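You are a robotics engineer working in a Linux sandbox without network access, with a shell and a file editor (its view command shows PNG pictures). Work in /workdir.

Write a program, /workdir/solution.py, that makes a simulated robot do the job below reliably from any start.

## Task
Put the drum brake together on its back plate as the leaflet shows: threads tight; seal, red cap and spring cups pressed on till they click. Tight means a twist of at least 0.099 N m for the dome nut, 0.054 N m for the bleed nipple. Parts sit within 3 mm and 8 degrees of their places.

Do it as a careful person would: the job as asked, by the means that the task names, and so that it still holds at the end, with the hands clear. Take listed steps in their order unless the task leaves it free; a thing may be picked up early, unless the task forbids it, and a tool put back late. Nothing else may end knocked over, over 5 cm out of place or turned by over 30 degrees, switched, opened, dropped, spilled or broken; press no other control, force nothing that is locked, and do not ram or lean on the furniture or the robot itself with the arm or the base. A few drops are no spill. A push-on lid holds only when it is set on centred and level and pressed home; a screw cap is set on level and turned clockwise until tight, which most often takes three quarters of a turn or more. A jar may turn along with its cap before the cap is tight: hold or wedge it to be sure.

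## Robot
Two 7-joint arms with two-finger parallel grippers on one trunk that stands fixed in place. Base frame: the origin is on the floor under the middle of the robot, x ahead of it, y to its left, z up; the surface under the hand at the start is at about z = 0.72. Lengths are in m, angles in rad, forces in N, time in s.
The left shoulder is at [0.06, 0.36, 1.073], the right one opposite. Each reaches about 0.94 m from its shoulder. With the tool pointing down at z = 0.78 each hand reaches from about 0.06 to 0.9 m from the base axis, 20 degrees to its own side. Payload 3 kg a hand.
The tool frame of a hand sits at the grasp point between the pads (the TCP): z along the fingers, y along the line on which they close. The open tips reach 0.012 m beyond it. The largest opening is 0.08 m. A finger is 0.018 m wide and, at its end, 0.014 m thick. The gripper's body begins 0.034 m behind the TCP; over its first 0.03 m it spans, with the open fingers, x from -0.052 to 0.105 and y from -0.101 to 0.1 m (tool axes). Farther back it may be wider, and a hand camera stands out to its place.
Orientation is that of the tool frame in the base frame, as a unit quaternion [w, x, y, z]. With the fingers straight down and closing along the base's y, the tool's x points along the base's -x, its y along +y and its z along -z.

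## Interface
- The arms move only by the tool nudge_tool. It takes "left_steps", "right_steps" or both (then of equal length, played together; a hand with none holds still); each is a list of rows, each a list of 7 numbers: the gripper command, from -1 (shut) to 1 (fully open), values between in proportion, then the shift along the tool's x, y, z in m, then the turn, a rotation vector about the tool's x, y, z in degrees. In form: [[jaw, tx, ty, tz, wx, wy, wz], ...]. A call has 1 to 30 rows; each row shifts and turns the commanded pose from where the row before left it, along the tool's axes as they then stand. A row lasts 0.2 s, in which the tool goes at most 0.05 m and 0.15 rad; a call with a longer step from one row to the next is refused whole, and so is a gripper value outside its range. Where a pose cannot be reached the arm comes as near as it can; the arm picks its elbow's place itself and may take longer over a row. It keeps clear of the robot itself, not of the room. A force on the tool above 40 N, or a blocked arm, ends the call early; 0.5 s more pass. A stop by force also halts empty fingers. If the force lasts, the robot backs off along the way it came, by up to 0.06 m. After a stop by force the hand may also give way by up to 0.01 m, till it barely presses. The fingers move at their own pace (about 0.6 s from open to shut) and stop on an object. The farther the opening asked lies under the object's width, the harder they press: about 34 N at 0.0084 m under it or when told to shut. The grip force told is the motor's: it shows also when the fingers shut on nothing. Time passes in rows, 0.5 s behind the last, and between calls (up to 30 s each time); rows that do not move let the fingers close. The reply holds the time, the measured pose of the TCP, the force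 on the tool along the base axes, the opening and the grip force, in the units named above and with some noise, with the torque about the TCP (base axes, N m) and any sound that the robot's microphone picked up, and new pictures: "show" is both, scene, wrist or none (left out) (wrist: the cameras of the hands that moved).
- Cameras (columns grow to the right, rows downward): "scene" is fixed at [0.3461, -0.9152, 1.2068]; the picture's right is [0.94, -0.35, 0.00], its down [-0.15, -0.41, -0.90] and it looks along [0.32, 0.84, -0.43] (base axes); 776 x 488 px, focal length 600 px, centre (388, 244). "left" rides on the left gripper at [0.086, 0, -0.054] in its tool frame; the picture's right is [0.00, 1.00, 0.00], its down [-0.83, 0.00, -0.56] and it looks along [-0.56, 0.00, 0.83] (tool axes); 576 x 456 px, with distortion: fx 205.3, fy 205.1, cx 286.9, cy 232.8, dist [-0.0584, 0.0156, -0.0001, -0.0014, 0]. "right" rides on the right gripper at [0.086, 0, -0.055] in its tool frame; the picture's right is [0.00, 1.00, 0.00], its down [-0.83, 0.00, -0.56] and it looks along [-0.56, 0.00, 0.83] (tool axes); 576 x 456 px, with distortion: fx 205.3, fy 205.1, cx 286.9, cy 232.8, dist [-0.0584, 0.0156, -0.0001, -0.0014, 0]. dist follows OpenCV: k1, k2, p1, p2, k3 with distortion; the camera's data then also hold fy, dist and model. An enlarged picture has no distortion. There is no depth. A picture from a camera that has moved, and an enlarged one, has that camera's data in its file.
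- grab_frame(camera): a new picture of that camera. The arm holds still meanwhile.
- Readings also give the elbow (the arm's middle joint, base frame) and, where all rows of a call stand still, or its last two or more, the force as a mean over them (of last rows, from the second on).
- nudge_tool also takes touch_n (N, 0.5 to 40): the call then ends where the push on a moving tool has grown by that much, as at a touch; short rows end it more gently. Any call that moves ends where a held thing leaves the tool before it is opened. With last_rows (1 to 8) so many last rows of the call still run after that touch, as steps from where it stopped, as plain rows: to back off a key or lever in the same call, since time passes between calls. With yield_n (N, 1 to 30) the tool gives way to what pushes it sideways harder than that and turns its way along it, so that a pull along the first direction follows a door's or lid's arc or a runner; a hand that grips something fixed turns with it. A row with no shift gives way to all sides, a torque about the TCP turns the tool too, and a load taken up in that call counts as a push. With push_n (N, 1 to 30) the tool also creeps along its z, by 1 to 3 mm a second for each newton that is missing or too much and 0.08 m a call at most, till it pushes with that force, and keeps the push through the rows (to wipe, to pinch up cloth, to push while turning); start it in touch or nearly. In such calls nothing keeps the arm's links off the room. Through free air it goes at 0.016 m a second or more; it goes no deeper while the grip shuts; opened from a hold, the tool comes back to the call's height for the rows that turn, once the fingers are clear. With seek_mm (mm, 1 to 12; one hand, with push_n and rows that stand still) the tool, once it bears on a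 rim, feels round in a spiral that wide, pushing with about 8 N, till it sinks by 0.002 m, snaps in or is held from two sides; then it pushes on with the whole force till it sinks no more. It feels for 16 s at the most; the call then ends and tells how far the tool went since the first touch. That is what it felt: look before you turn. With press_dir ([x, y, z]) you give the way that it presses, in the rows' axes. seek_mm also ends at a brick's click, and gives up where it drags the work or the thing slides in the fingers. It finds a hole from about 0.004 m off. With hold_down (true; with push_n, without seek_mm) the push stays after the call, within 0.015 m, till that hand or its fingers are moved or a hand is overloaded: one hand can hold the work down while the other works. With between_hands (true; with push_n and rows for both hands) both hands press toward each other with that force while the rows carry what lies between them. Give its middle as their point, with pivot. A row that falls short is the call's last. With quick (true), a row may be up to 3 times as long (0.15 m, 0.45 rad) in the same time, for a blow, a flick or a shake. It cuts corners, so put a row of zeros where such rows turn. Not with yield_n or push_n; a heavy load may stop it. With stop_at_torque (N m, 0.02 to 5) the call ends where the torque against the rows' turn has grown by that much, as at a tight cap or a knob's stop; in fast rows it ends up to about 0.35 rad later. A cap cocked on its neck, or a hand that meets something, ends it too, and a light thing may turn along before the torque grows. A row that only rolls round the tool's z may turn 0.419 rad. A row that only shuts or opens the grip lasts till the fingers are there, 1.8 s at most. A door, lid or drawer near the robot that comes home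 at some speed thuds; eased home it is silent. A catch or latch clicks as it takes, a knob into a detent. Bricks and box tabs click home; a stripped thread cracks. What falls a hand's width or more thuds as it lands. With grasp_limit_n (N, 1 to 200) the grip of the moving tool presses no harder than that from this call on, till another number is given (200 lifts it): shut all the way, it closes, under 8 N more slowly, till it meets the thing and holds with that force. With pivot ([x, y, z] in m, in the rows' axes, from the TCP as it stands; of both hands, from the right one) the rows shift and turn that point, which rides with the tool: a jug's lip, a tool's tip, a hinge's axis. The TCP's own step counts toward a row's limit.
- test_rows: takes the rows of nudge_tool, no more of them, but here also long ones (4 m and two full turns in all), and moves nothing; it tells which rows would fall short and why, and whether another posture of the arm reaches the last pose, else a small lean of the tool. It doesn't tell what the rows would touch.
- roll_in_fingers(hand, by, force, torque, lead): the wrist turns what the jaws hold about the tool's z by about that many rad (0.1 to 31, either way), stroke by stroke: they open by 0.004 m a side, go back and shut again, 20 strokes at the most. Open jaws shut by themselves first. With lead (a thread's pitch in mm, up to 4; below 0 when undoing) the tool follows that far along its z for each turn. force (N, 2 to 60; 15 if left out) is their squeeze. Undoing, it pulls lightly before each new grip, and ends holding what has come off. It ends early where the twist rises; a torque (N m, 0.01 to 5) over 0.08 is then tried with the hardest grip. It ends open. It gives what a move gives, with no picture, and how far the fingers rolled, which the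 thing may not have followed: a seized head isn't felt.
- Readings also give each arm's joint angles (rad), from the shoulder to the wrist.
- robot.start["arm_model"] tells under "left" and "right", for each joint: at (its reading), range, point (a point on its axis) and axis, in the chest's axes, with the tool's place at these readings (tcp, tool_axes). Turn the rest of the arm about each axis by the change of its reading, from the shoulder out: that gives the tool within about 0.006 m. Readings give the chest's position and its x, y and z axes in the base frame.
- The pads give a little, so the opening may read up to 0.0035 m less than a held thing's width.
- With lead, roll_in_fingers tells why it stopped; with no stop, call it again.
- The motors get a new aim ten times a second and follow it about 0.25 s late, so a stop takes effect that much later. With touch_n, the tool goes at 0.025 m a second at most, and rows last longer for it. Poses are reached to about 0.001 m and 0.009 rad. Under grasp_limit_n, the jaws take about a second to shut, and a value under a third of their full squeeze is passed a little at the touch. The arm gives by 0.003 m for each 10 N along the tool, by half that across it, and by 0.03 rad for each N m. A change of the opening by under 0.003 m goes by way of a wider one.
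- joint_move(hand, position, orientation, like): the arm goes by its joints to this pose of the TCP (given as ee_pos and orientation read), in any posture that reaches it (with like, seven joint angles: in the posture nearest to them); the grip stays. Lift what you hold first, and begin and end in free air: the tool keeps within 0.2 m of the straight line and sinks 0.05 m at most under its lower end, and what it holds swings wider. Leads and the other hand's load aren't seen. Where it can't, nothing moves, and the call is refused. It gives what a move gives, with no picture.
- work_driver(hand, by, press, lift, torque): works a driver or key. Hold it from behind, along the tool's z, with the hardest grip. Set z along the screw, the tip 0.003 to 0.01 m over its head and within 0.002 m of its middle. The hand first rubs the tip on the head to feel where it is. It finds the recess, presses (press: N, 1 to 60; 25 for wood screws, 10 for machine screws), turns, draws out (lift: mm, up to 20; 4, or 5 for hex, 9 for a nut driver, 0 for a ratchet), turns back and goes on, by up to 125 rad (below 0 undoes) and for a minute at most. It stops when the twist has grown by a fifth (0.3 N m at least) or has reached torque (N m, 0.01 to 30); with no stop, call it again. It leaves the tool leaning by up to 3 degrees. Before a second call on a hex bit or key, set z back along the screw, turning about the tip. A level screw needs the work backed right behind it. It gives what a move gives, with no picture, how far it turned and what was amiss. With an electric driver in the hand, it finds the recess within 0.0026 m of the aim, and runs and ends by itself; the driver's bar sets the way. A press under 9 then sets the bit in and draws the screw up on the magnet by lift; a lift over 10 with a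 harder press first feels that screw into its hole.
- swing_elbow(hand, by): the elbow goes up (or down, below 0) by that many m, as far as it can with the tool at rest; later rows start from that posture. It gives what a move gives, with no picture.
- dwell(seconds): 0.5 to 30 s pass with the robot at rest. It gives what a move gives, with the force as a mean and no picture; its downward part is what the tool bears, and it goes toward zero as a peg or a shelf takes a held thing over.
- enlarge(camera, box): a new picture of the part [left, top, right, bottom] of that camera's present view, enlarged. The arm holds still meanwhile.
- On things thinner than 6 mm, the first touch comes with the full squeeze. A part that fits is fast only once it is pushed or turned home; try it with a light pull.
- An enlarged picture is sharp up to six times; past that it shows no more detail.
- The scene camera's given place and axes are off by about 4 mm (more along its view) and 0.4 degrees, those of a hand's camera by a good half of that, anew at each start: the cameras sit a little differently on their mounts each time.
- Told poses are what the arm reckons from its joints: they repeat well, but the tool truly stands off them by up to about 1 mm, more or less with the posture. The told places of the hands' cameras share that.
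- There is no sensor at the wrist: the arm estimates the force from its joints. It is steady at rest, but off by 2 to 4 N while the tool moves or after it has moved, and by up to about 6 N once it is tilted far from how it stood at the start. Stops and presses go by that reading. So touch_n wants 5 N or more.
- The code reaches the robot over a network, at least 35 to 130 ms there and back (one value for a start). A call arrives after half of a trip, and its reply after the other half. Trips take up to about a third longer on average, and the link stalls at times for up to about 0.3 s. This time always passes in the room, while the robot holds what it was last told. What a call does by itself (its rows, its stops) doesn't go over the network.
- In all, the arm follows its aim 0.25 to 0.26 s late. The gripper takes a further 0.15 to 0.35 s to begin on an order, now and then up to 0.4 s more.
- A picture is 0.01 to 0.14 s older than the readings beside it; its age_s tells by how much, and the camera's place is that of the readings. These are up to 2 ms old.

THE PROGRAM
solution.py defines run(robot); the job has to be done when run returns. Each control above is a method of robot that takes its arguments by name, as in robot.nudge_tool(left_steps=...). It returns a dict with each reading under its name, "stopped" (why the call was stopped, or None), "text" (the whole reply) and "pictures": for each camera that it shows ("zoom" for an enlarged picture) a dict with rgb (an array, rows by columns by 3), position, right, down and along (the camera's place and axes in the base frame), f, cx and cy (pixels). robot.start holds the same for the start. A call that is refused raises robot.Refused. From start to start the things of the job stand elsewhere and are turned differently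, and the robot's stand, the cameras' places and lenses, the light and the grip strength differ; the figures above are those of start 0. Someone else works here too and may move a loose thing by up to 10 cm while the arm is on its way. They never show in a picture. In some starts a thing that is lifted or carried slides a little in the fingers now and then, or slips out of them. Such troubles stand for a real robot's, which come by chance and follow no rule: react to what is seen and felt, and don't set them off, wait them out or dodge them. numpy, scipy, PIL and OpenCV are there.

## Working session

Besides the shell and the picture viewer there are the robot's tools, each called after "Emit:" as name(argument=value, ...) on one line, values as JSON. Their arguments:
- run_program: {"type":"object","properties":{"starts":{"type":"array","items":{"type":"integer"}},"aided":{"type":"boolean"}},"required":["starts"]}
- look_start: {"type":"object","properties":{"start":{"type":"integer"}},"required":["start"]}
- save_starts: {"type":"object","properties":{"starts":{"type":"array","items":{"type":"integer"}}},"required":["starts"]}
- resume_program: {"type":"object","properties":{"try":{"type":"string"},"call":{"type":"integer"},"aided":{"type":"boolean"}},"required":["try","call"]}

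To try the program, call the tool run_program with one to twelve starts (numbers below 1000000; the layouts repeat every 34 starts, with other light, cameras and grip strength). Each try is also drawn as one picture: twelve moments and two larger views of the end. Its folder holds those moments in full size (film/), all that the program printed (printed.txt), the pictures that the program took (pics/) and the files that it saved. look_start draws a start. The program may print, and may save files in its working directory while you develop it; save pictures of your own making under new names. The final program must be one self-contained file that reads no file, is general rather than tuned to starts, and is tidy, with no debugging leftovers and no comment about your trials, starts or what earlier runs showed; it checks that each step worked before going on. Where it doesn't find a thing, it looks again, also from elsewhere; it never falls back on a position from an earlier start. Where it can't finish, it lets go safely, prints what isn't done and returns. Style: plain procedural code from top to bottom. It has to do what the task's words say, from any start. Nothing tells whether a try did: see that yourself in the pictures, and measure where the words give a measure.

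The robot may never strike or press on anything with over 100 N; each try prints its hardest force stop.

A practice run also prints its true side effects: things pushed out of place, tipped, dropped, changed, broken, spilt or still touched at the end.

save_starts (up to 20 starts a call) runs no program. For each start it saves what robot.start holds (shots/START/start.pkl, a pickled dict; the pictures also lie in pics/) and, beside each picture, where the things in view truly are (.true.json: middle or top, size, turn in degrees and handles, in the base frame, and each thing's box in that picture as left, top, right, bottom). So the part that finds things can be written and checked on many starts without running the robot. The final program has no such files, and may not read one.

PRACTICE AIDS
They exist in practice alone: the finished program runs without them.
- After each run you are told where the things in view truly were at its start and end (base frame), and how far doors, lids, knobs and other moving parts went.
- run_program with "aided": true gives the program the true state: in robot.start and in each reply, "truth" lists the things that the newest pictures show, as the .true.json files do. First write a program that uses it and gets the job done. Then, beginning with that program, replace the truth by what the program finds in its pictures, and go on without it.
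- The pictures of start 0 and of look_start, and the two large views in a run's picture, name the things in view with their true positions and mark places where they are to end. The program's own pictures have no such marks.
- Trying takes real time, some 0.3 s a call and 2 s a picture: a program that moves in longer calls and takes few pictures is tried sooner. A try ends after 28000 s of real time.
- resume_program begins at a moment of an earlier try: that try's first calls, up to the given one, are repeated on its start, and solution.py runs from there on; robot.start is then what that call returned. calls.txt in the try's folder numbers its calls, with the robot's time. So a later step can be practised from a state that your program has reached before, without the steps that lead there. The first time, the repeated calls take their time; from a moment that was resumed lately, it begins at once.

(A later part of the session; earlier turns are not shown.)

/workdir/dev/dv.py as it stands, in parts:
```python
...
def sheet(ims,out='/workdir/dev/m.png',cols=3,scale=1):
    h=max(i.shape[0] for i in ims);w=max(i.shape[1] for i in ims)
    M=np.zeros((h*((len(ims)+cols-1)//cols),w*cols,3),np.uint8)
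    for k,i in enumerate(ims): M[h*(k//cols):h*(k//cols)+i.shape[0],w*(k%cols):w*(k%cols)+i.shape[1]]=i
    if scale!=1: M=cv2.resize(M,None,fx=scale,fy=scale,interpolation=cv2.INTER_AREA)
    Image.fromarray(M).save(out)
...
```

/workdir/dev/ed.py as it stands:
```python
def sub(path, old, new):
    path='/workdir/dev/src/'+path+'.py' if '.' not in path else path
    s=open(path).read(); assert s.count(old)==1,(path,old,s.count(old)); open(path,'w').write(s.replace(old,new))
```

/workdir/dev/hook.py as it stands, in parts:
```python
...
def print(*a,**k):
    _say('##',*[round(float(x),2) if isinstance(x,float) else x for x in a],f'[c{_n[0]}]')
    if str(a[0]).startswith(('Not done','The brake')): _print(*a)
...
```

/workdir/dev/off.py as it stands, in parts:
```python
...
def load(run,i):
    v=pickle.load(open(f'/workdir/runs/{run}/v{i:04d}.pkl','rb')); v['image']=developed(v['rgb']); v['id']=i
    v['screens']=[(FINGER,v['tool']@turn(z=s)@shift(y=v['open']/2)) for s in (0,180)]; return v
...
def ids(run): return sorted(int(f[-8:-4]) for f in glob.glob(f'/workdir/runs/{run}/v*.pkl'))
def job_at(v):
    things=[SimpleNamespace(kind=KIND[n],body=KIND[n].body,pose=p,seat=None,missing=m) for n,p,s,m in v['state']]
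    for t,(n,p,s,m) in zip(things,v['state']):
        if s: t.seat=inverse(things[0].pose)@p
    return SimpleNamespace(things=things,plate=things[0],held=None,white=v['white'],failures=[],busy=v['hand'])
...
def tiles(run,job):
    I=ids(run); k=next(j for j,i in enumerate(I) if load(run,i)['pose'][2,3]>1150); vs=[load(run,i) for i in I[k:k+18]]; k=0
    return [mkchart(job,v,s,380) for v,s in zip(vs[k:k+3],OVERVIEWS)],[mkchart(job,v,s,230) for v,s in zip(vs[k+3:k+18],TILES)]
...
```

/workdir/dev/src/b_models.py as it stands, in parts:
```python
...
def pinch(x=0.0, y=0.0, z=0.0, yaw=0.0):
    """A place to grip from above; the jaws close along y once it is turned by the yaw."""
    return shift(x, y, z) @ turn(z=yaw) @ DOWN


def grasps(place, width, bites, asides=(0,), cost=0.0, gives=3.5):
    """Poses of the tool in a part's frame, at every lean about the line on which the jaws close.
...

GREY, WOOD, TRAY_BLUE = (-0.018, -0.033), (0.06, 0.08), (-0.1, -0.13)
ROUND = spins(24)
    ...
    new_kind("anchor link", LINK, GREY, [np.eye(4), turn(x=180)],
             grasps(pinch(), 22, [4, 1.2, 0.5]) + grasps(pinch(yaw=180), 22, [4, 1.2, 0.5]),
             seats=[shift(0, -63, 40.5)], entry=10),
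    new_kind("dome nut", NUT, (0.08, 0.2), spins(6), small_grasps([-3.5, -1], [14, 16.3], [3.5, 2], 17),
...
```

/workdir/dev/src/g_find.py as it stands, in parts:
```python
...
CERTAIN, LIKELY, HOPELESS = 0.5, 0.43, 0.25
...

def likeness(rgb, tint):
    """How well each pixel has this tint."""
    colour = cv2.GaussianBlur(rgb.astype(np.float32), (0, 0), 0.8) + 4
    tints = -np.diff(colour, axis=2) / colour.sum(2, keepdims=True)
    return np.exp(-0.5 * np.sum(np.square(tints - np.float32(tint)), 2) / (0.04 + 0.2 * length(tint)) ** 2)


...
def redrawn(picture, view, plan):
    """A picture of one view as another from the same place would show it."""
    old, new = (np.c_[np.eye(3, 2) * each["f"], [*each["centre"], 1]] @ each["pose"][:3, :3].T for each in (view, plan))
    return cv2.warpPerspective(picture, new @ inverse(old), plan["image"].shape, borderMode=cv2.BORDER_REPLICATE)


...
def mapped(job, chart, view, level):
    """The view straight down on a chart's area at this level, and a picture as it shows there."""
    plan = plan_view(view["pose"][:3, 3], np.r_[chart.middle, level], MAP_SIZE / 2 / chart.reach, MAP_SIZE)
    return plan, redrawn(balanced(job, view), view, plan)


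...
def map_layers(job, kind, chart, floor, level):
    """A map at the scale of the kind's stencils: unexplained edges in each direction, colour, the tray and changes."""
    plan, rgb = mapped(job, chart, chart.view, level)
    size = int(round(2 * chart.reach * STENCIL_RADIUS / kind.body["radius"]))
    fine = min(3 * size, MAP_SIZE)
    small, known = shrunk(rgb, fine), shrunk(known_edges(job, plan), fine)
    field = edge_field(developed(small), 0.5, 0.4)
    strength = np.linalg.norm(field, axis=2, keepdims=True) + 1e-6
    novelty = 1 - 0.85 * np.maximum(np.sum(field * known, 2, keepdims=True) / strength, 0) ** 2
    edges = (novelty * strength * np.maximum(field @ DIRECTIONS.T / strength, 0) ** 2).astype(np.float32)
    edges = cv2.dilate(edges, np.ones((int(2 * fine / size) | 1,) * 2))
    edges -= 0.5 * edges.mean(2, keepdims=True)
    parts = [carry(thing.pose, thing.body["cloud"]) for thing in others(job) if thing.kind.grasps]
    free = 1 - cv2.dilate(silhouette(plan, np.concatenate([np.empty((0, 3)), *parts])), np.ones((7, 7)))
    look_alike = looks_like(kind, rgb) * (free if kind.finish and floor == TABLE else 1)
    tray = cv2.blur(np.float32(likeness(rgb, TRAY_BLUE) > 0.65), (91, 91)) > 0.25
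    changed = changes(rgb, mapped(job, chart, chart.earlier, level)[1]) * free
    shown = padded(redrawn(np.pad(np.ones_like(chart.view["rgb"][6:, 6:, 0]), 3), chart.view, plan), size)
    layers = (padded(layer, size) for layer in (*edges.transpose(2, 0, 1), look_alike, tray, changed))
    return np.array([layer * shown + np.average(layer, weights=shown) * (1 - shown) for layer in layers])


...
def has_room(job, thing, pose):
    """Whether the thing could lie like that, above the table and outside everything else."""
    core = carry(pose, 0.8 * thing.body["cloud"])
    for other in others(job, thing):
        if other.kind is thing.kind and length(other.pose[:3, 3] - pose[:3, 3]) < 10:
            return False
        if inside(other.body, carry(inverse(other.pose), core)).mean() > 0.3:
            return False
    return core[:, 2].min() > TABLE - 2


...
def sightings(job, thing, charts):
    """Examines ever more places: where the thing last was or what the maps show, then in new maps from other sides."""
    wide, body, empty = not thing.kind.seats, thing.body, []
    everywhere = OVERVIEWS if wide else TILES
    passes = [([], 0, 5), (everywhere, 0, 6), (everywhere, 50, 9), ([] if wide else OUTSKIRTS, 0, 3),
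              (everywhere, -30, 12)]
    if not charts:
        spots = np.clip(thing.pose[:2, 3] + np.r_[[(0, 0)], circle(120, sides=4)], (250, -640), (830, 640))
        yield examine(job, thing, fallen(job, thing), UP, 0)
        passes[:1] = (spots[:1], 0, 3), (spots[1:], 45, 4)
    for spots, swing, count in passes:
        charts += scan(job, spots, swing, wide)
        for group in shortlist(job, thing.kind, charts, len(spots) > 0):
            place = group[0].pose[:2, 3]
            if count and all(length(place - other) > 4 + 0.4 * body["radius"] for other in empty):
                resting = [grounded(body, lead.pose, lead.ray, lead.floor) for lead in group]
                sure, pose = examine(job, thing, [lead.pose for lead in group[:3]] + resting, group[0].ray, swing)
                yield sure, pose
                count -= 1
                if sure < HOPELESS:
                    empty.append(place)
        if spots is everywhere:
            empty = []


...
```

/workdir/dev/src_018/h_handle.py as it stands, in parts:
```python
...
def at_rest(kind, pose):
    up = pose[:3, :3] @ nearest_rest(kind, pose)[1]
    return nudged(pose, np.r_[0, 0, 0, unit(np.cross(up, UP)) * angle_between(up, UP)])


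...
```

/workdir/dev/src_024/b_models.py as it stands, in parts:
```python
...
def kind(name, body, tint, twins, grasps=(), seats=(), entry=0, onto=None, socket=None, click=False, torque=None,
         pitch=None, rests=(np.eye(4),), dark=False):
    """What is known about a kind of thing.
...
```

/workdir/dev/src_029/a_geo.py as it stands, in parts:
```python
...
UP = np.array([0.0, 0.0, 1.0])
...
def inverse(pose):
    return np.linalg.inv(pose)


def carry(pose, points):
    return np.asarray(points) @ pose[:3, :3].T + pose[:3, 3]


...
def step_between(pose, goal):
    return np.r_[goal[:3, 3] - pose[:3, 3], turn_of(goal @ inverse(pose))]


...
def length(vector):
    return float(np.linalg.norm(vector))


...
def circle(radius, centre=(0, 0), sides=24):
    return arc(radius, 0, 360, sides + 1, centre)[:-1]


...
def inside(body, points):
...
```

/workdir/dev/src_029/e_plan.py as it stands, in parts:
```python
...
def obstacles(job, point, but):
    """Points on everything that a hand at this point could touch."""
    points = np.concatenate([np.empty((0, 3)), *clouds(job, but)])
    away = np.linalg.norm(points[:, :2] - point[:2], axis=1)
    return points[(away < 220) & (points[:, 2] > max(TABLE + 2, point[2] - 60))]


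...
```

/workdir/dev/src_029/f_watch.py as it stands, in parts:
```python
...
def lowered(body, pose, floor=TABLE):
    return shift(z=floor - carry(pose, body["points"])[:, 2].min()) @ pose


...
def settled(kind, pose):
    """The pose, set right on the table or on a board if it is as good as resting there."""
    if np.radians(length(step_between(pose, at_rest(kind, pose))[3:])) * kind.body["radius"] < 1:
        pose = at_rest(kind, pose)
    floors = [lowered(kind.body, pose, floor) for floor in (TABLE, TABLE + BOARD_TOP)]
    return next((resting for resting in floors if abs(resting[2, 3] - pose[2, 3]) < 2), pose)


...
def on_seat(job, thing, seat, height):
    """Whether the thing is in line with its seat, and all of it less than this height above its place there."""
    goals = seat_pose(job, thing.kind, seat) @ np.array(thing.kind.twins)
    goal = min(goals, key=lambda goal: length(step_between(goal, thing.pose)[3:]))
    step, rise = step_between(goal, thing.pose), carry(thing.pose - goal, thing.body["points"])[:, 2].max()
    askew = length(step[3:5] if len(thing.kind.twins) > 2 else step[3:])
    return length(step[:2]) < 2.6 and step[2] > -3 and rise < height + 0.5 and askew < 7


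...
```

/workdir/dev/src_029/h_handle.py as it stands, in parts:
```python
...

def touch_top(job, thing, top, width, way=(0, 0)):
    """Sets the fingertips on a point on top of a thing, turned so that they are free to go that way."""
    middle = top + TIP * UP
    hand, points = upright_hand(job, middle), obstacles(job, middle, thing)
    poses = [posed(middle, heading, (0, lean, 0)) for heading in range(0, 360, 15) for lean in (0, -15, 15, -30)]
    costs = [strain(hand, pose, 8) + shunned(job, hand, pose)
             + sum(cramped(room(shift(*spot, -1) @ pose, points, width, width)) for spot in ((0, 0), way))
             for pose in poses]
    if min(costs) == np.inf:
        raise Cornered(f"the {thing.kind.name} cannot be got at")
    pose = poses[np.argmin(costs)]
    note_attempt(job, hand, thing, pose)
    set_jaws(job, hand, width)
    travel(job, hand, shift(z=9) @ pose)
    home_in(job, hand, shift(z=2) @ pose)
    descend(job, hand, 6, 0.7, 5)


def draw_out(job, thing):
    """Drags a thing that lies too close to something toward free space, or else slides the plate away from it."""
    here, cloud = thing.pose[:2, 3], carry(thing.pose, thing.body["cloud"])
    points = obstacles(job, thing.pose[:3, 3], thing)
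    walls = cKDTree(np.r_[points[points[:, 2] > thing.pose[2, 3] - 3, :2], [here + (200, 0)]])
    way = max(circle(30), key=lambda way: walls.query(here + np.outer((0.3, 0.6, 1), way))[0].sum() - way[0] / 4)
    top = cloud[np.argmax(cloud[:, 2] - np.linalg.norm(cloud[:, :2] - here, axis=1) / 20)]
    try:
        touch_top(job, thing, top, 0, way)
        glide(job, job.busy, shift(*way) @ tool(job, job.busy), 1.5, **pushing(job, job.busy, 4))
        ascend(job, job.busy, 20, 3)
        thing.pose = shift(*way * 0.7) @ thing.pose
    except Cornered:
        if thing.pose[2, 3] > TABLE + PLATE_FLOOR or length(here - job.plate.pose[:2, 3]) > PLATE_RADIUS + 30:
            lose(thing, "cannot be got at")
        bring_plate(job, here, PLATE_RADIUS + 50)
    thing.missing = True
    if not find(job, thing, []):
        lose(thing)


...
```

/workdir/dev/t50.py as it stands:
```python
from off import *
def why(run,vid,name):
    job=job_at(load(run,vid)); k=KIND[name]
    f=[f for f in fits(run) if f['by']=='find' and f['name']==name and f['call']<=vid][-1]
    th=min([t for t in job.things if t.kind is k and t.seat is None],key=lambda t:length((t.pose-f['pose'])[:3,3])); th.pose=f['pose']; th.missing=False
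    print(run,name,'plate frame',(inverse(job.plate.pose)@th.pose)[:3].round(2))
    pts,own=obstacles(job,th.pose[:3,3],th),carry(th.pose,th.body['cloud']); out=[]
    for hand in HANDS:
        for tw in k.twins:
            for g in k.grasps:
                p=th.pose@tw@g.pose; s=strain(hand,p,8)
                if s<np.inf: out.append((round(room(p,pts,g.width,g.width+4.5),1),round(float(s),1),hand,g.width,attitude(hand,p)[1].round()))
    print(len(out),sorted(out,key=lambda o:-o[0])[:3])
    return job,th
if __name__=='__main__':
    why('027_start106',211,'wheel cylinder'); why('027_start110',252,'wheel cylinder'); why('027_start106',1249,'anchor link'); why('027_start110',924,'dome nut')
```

View /workdir/dev/m.png

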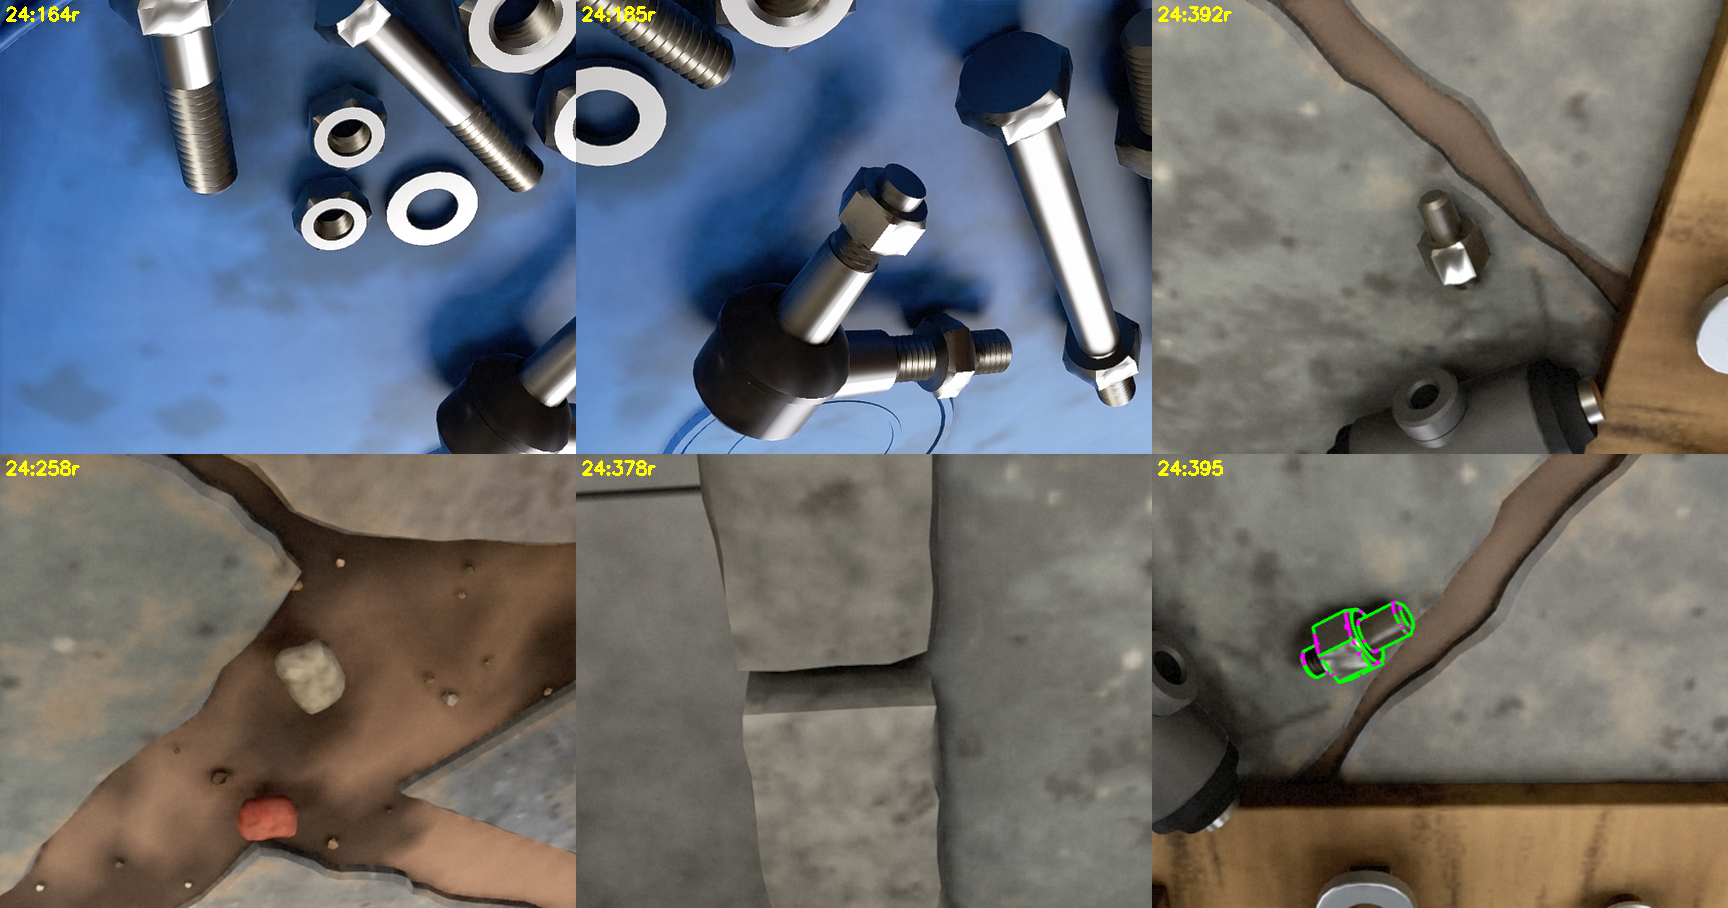

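View /workdir/dev/m2.png

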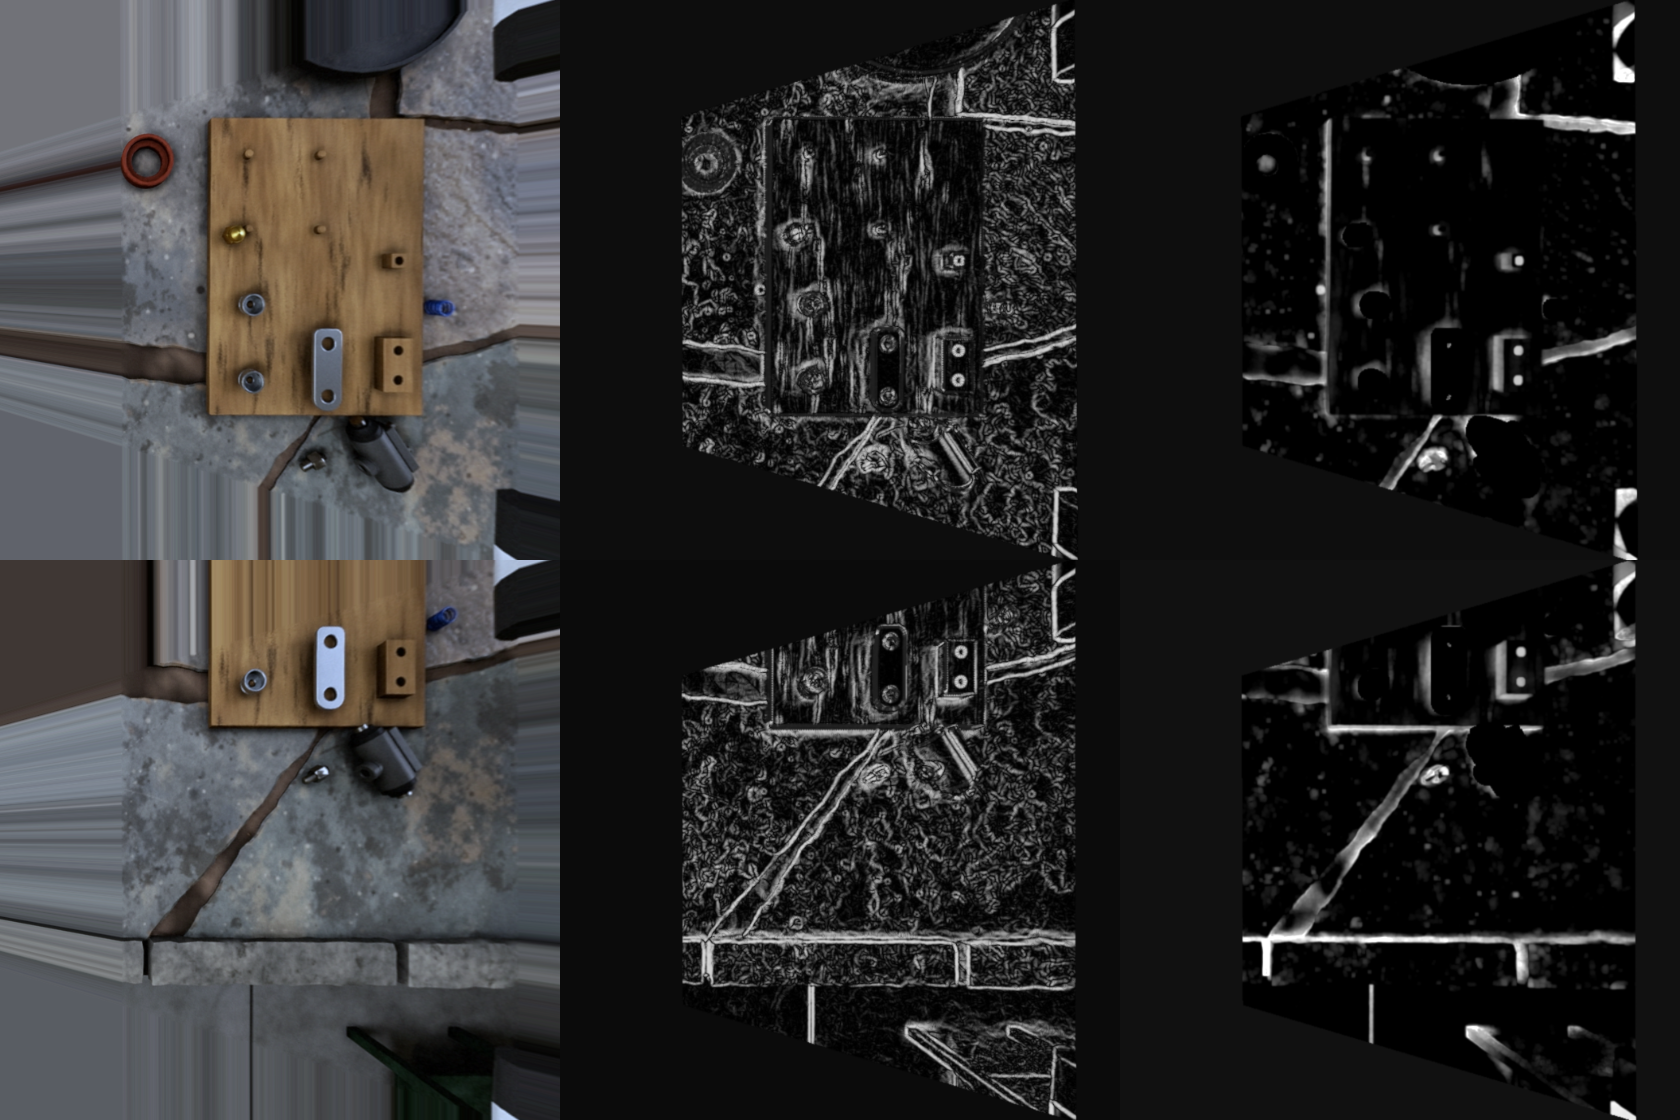

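```bash
cd /workdir/dev; cp -r src src_030; python3 - <<'E'
from ed import sub
sub('g_find','''def likeness(rgb, tint):
    """How well each pixel has this tint."""
    colour = cv2.GaussianBlur(rgb.astype(np.float32), (0, 0), 0.8) + 4
    tints = -np.diff(colour, axis=2) / colour.sum(2, keepdims=True)
    return np.exp(-0.5 * np.sum(np.square(tints - np.float32(tint)), 2) / (0.04 + 0.2 * length(tint)) ** 2)
''','''def tints(rgb):
    """By how much red exceeds green, and green blue, in each pixel."""
    colour = cv2.GaussianBlur(rgb.astype(np.float32), (0, 0), 0.8) + 4
    return -np.diff(colour, axis=2) / colour.sum(2, keepdims=True)


def likeness(rgb, tint):
    """How well each pixel has this tint."""
    return np.exp(-0.5 * np.sum(np.square(tints(rgb) - np.float32(tint)), 2) / (0.04 + 0.2 * length(tint)) ** 2)
''')
sub('g_find','np.float32(likeness(rgb, TRAY_BLUE) > 0.65)','np.float32(np.all(tints(rgb) < TRAY_BLUE, 2))')
sub('b_models','(-0.1, -0.13)','(-0.055, -0.08)')
sub('g_find','''    for spots, swing, count in passes:
''','''    for number, (spots, swing, count) in enumerate(passes):
''')
sub('g_find','''            if count and all(length(place - other) > 4 + 0.4 * body["radius"] for other in empty):
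''','''            misses = sum(length(place - other) < 4 + 0.4 * body["radius"] for other in missed)
            if count and misses < (2 if number < 3 else 4):
''')
sub('g_find','''                if sure < HOPELESS:
                    empty.append(place)
        if spots is everywhere:
            empty = []
''','''                if sure < LIKELY and (len(spots) or body["radius"] < 30):
                    missed += [place] * (2 if sure < HOPELESS else 1)
''')
sub('g_find','wide, body, empty =','wide, body, missed =')
sub('g_find','''        if inside(other.body, carry(inverse(other.pose), core)).mean() > 0.3:''','''        if inside(other.body, carry(inverse(other.pose), core + 1.5 * UP)).mean() > 0.3:''')
sub('f_watch','''    if np.radians(length(step_between(pose, at_rest(kind, pose))[3:])) * kind.body["radius"] < 1:
        pose = at_rest(kind, pose)
''','''    if not kind.seats:
        return lowered(kind.body, at_rest(kind, pose))
    if np.radians(length(step_between(pose, at_rest(kind, pose))[3:])) * kind.body["radius"] < 1:
        pose = at_rest(kind, pose)
''')
sub('f_watch','step[2] > -3 and','step[2] > -4.5 and')
sub('b_models','''             grasps(pinch(), 22, [4, 1.2, 0.5]) + grasps(pinch(yaw=180), 22, [4, 1.2, 0.5]),
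''','''             [grasp for end in (0, 180) for grasp in grasps(pinch(yaw=end), 22, [4, 1.2, 0.5], (0, -15, 15))],
''')
s=open('src/h_handle.py').read()
a=s.index('    here, cloud = thing.pose[:2, 3]'); b=s.index('    try:\n        touch_top')
s=s[:a]+'''    here, cloud = thing.pose[:2, 3], carry(thing.pose, thing.body["cloud"])
    points = obstacles(job, thing.pose[:3, 3], thing)
    walls = cKDTree(np.r_[points[points[:, 2] > cloud[:, 2].min() + 2.5, :2], [here + (200, 0)]])

    def space(way):
        return sum(np.minimum(walls.query(cloud[::5, :2] + share * way)[0], 30).mean() for share in (0.3, 0.6, 1))

    way = max(circle(30), key=lambda way: space(way) - way[0] / 15)
    free = np.minimum(walls.query(cloud[:, :2])[0], 20)
    top = cloud[np.argmax(cloud[:, 2] + free / 8 - np.linalg.norm(cloud[:, :2] - here, axis=1) / 20)]
'''+s[b:]
open('src/h_handle.py','w').write(s)
E
cat > t65.py <<'E'
from off import *
ims=[]
for run in ['030_start%d'%i for i in range(20,29)]+['029_start52','027_start49','027_start50','022_start35','022_start36','022_start43','022_start44','021_start7','021_start5']:
    I=ids(run); job=job_at(load(run,I[30])); _,ch=tiles(run,job)
    best=None
    for c in ch:
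        pl,rgb=mapped(job,c,c.view,735); sh=redrawn(np.pad(np.ones_like(c.view["rgb"][6:, 6:, 0]), 3), c.view, pl)
        m=(cv2.blur(np.float32(np.all(tints(rgb) < TRAY_BLUE, 2)), (91, 91)) > 0.25)*sh
        if c.middle[0]<800 and c.middle[1]<300 and m.mean()>.002: print(run,c.middle,round(m.mean(),3))
        if tuple(c.middle)==(810,440):
            im=rgb*sh[...,None]; cs,_=cv2.findContours(np.uint8(m),cv2.RETR_LIST,cv2.CHAIN_APPROX_NONE); im=cv2.drawContours(im.copy(),cs,-1,(255,255,0),3); ims.append(cv2.resize(im,(280,280)))
sheet(ims,cols=6)
E
python3 t65.py
```

```text
030_start20 [620 220] 0.059
030_start21 [620 220] 0.039
030_start22 [620 220] 0.013
030_start23 [620 220] 0.04
030_start25 [620 220] 0.06
027_start49 [620 220] 0.041
021_start7 [620 220] 0.041
021_start5 [620 220] 0.003
```

View /workdir/dev/m.png

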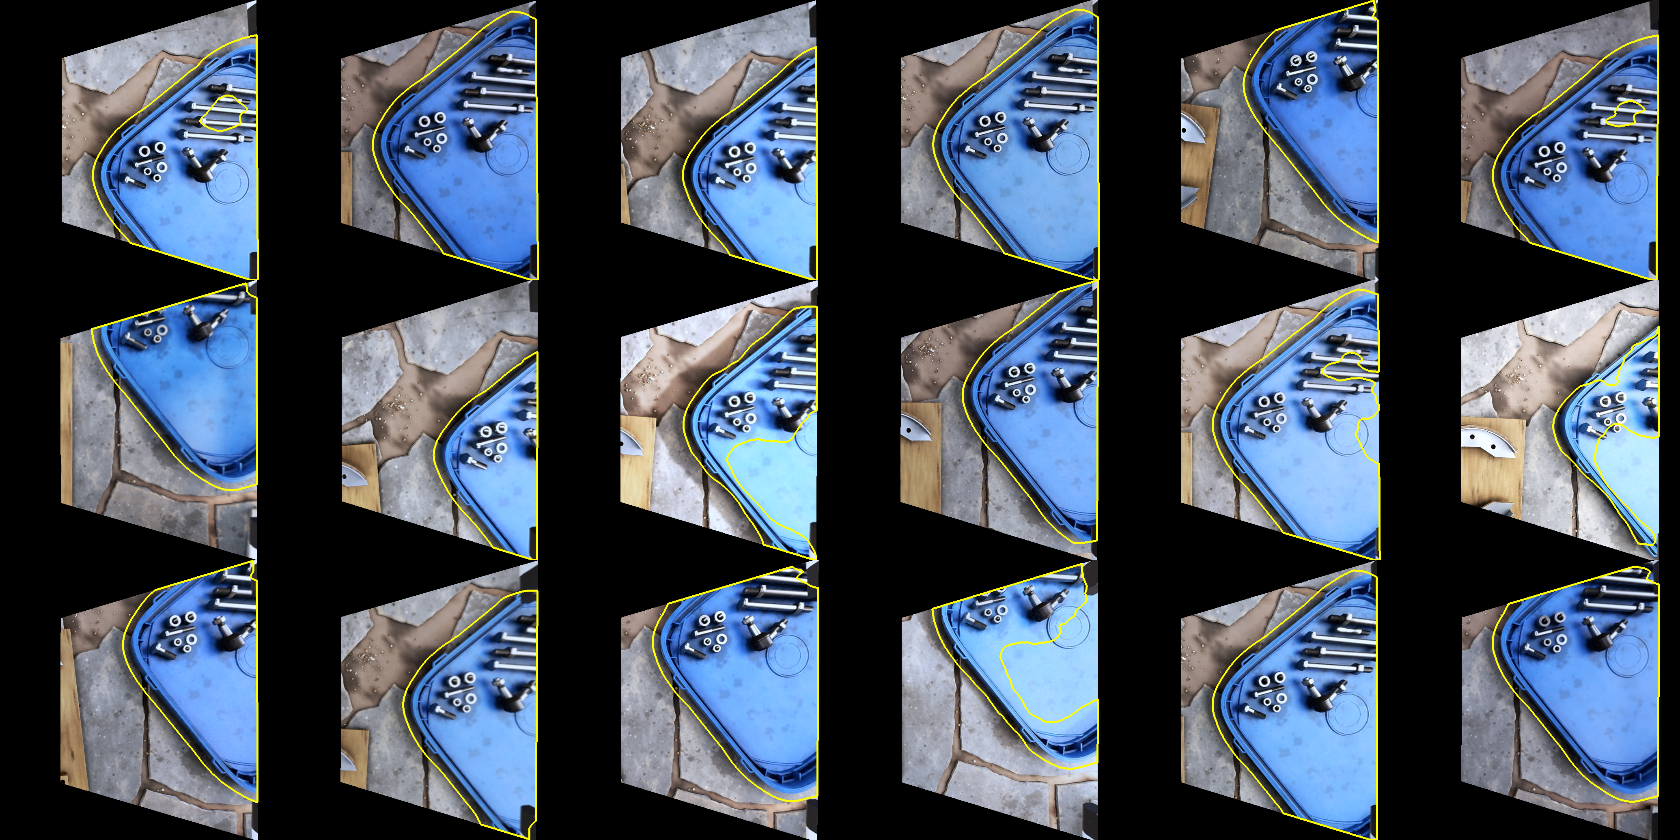

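```bash
cd /workdir/dev; ls; cat t63.py; cat t64.py; diff -r src src_030 | head -200
```

```text
B.pkl
D.pkl
F.pkl
__pycache__
aided.py
bd.py
bs.py
build.py
bx.py
d0.txt
d1.txt
dl.py
dry.py
dv.py
ed.py
eps.py
exp.py
f0.txt
h0.txt
h1.txt
hard_new.txt
hard_old.txt
hook.py
kin.py
lc.sh
lg.sh
lint.py
m.png
m2.png
m3.png
md.py
mkb.py
mont.py
mounts.pkl
off.py
p2.sh
pl.py
r0.txt
r1.txt
r2.txt
r3.txt
res.py
s2.py
scenes0.png
scenes12.png
scenes16.png
scenes4.png
scenes8.png
sh.py
src
src_018
src_021
src_022
src_024
src_027
src_029
src_030
st1.py
st2.py
st3.py
st4.py
surv.py
sv_old.txt
t1.py
t10.py
t11.py
t12.py
t13.py
t14.py
t15.py
t16.py
t17.py
t18.py
t19.py
t2.py
t20.py
t21.py
t22.py
t23.py
t3.py
t30.py
t31.py
t32.py
t33.py
t34.py
t35.py
t36.py
t37.py
t38.py
t39.py
t4.py
t40.py
t41.py
t42.py
t5.py
t50.py
t50.txt
t51.py
t52.py
t53.py
t54.py
t55.py
t56.py
t57.py
t58.py
t59.py
t6.py
t60.py
t61.py
t62.py
t63.py
t64.py
t65.py
t7.py
t8.py
t9.py
tq.py
tr.py
vl.py
vx.py
from t50 import *
job,th=why('030_start22',390,'anchor link')
b=job.things[1]; print(b.pose[:3,3],(inverse(b.pose)@th.pose)[:3].round(2))
pts=obstacles(job,th.pose[:3,3],th)
for g in th.kind.grasps:
    p=th.pose@g.pose
    if p[2,2]<-.99:
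        print(g.cost,p[:3,3].round(1),round(room(p,pts,g.width,g.width+4.5),2),round(room(p,pts,g.width,g.width+12),2), strain('right',p,8))
from off import *
run='030_start24'; k=KIND['bleed nipple']; job=job_at(load(run,164)); P=np.array([656,-365,727.])
_,ch=tiles(run,job); ways=lying_poses(k,False); ims=[]
for c in ch:
    if abs(c.middle-P[:2]).max()<170:
        L=sorted(leads_in(job,k,c,*STOREYS[0],ways),key=lambda l:-l.score)
        print(c.middle,[(round(l.score,2),l.pose[:2,3].round()) for l in L[:1]],[(round(l.score,2),l.pose[:2,3].round(),l.pose[2,:3].round(1)) for l in L if length(l.pose[:2,3]-P[:2])<12][:2])
        lay=map_layers(job,k,c,TABLE,735); pl,rgb=mapped(job,c,c.view,735)
        if c.middle[0]==620: ims+=[cv2.resize(rgb,(560,560))]+[cv2.resize(cv2.cvtColor(np.uint8(np.clip(x[26:-26,26:-26],0,1)*255),cv2.COLOR_GRAY2RGB),(560,560)) for x in (lay[:8].max(0),lay[8])]
sheet(ims,'/workdir/dev/m2.png',cols=3)
gs=shortlist(job,k,ch,False)
for n,g in enumerate(gs): print(n,round(g[0].score,2),g[0].pose[:2,3].round(),'<<<' if length(g[0].pose[:2,3]-P[:2])<15 else '',end=' | ')
diff -r src/b_models.py src_030/b_models.py
137c137
< GREY, WOOD, TRAY_BLUE = (-0.018, -0.033), (0.06, 0.08), (-0.055, -0.08)
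---
> GREY, WOOD, TRAY_BLUE = (-0.018, -0.033), (0.06, 0.08), (-0.1, -0.13)
163c163
<              [grasp for end in (0, 180) for grasp in grasps(pinch(yaw=end), 22, [4, 1.2, 0.5], (0, -15, 15))],
---
>              grasps(pinch(), 22, [4, 1.2, 0.5]) + grasps(pinch(yaw=180), 22, [4, 1.2, 0.5]),
diff -r src/f_watch.py src_030/f_watch.py
28,29d27
<     if not kind.seats:
<         return lowered(kind.body, at_rest(kind, pose))
157c155
<     return length(step[:2]) < 2.6 and step[2] > -4.5 and rise < height + 0.5 and askew < 7
---
>     return length(step[:2]) < 2.6 and step[2] > -3 and rise < height + 0.5 and askew < 7
diff -r src/g_find.py src_030/g_find.py
19,24d18
< def tints(rgb):
<     """By how much red exceeds green, and green blue, in each pixel."""
<     colour = cv2.GaussianBlur(rgb.astype(np.float32), (0, 0), 0.8) + 4
<     return -np.diff(colour, axis=2) / colour.sum(2, keepdims=True)
< 
< 
27c21,23
<     return np.exp(-0.5 * np.sum(np.square(tints(rgb) - np.float32(tint)), 2) / (0.04 + 0.2 * length(tint)) ** 2)
---
>     colour = cv2.GaussianBlur(rgb.astype(np.float32), (0, 0), 0.8) + 4
>     tints = -np.diff(colour, axis=2) / colour.sum(2, keepdims=True)
>     return np.exp(-0.5 * np.sum(np.square(tints - np.float32(tint)), 2) / (0.04 + 0.2 * length(tint)) ** 2)
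113c109
<     tray = cv2.blur(np.float32(np.all(tints(rgb) < TRAY_BLUE, 2)), (91, 91)) > 0.25
---
>     tray = cv2.blur(np.float32(likeness(rgb, TRAY_BLUE) > 0.65), (91, 91)) > 0.25
294c290
<         if inside(other.body, carry(inverse(other.pose), core + 1.5 * UP)).mean() > 0.3:
---
>         if inside(other.body, carry(inverse(other.pose), core)).mean() > 0.3:
366c362
<     wide, body, missed = not thing.kind.seats, thing.body, []
---
>     wide, body, empty = not thing.kind.seats, thing.body, []
374c370
<     for number, (spots, swing, count) in enumerate(passes):
---
>     for spots, swing, count in passes:
378,379c374
<             misses = sum(length(place - other) < 4 + 0.4 * body["radius"] for other in missed)
<             if count and misses < (2 if number < 3 else 4):
---
>             if count and all(length(place - other) > 4 + 0.4 * body["radius"] for other in empty):
384,385c379,382
<                 if sure < LIKELY and (len(spots) or body["radius"] < 30):
<                     missed += [place] * (2 if sure < HOPELESS else 1)
---
>                 if sure < HOPELESS:
>                     empty.append(place)
>         if spots is everywhere:
>             empty = []
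diff -r src/h_handle.py src_030/h_handle.py
130,137c130,132
<     walls = cKDTree(np.r_[points[points[:, 2] > cloud[:, 2].min() + 2.5, :2], [here + (200, 0)]])
< 
<     def space(way):
<         return sum(np.minimum(walls.query(cloud[::5, :2] + share * way)[0], 30).mean() for share in (0.3, 0.6, 1))
< 
<     way = max(circle(30), key=lambda way: space(way) - way[0] / 15)
<     free = np.minimum(walls.query(cloud[:, :2])[0], 20)
<     top = cloud[np.argmax(cloud[:, 2] + free / 8 - np.linalg.norm(cloud[:, :2] - here, axis=1) / 20)]
---
>     walls = cKDTree(np.r_[points[points[:, 2] > thing.pose[2, 3] - 3, :2], [here + (200, 0)]])
>     way = max(circle(30), key=lambda way: walls.query(here + np.outer((0.3, 0.6, 1), way))[0].sum() - way[0] / 4)
>     top = cloud[np.argmax(cloud[:, 2] - np.linalg.norm(cloud[:, :2] - here, axis=1) / 20)]
```

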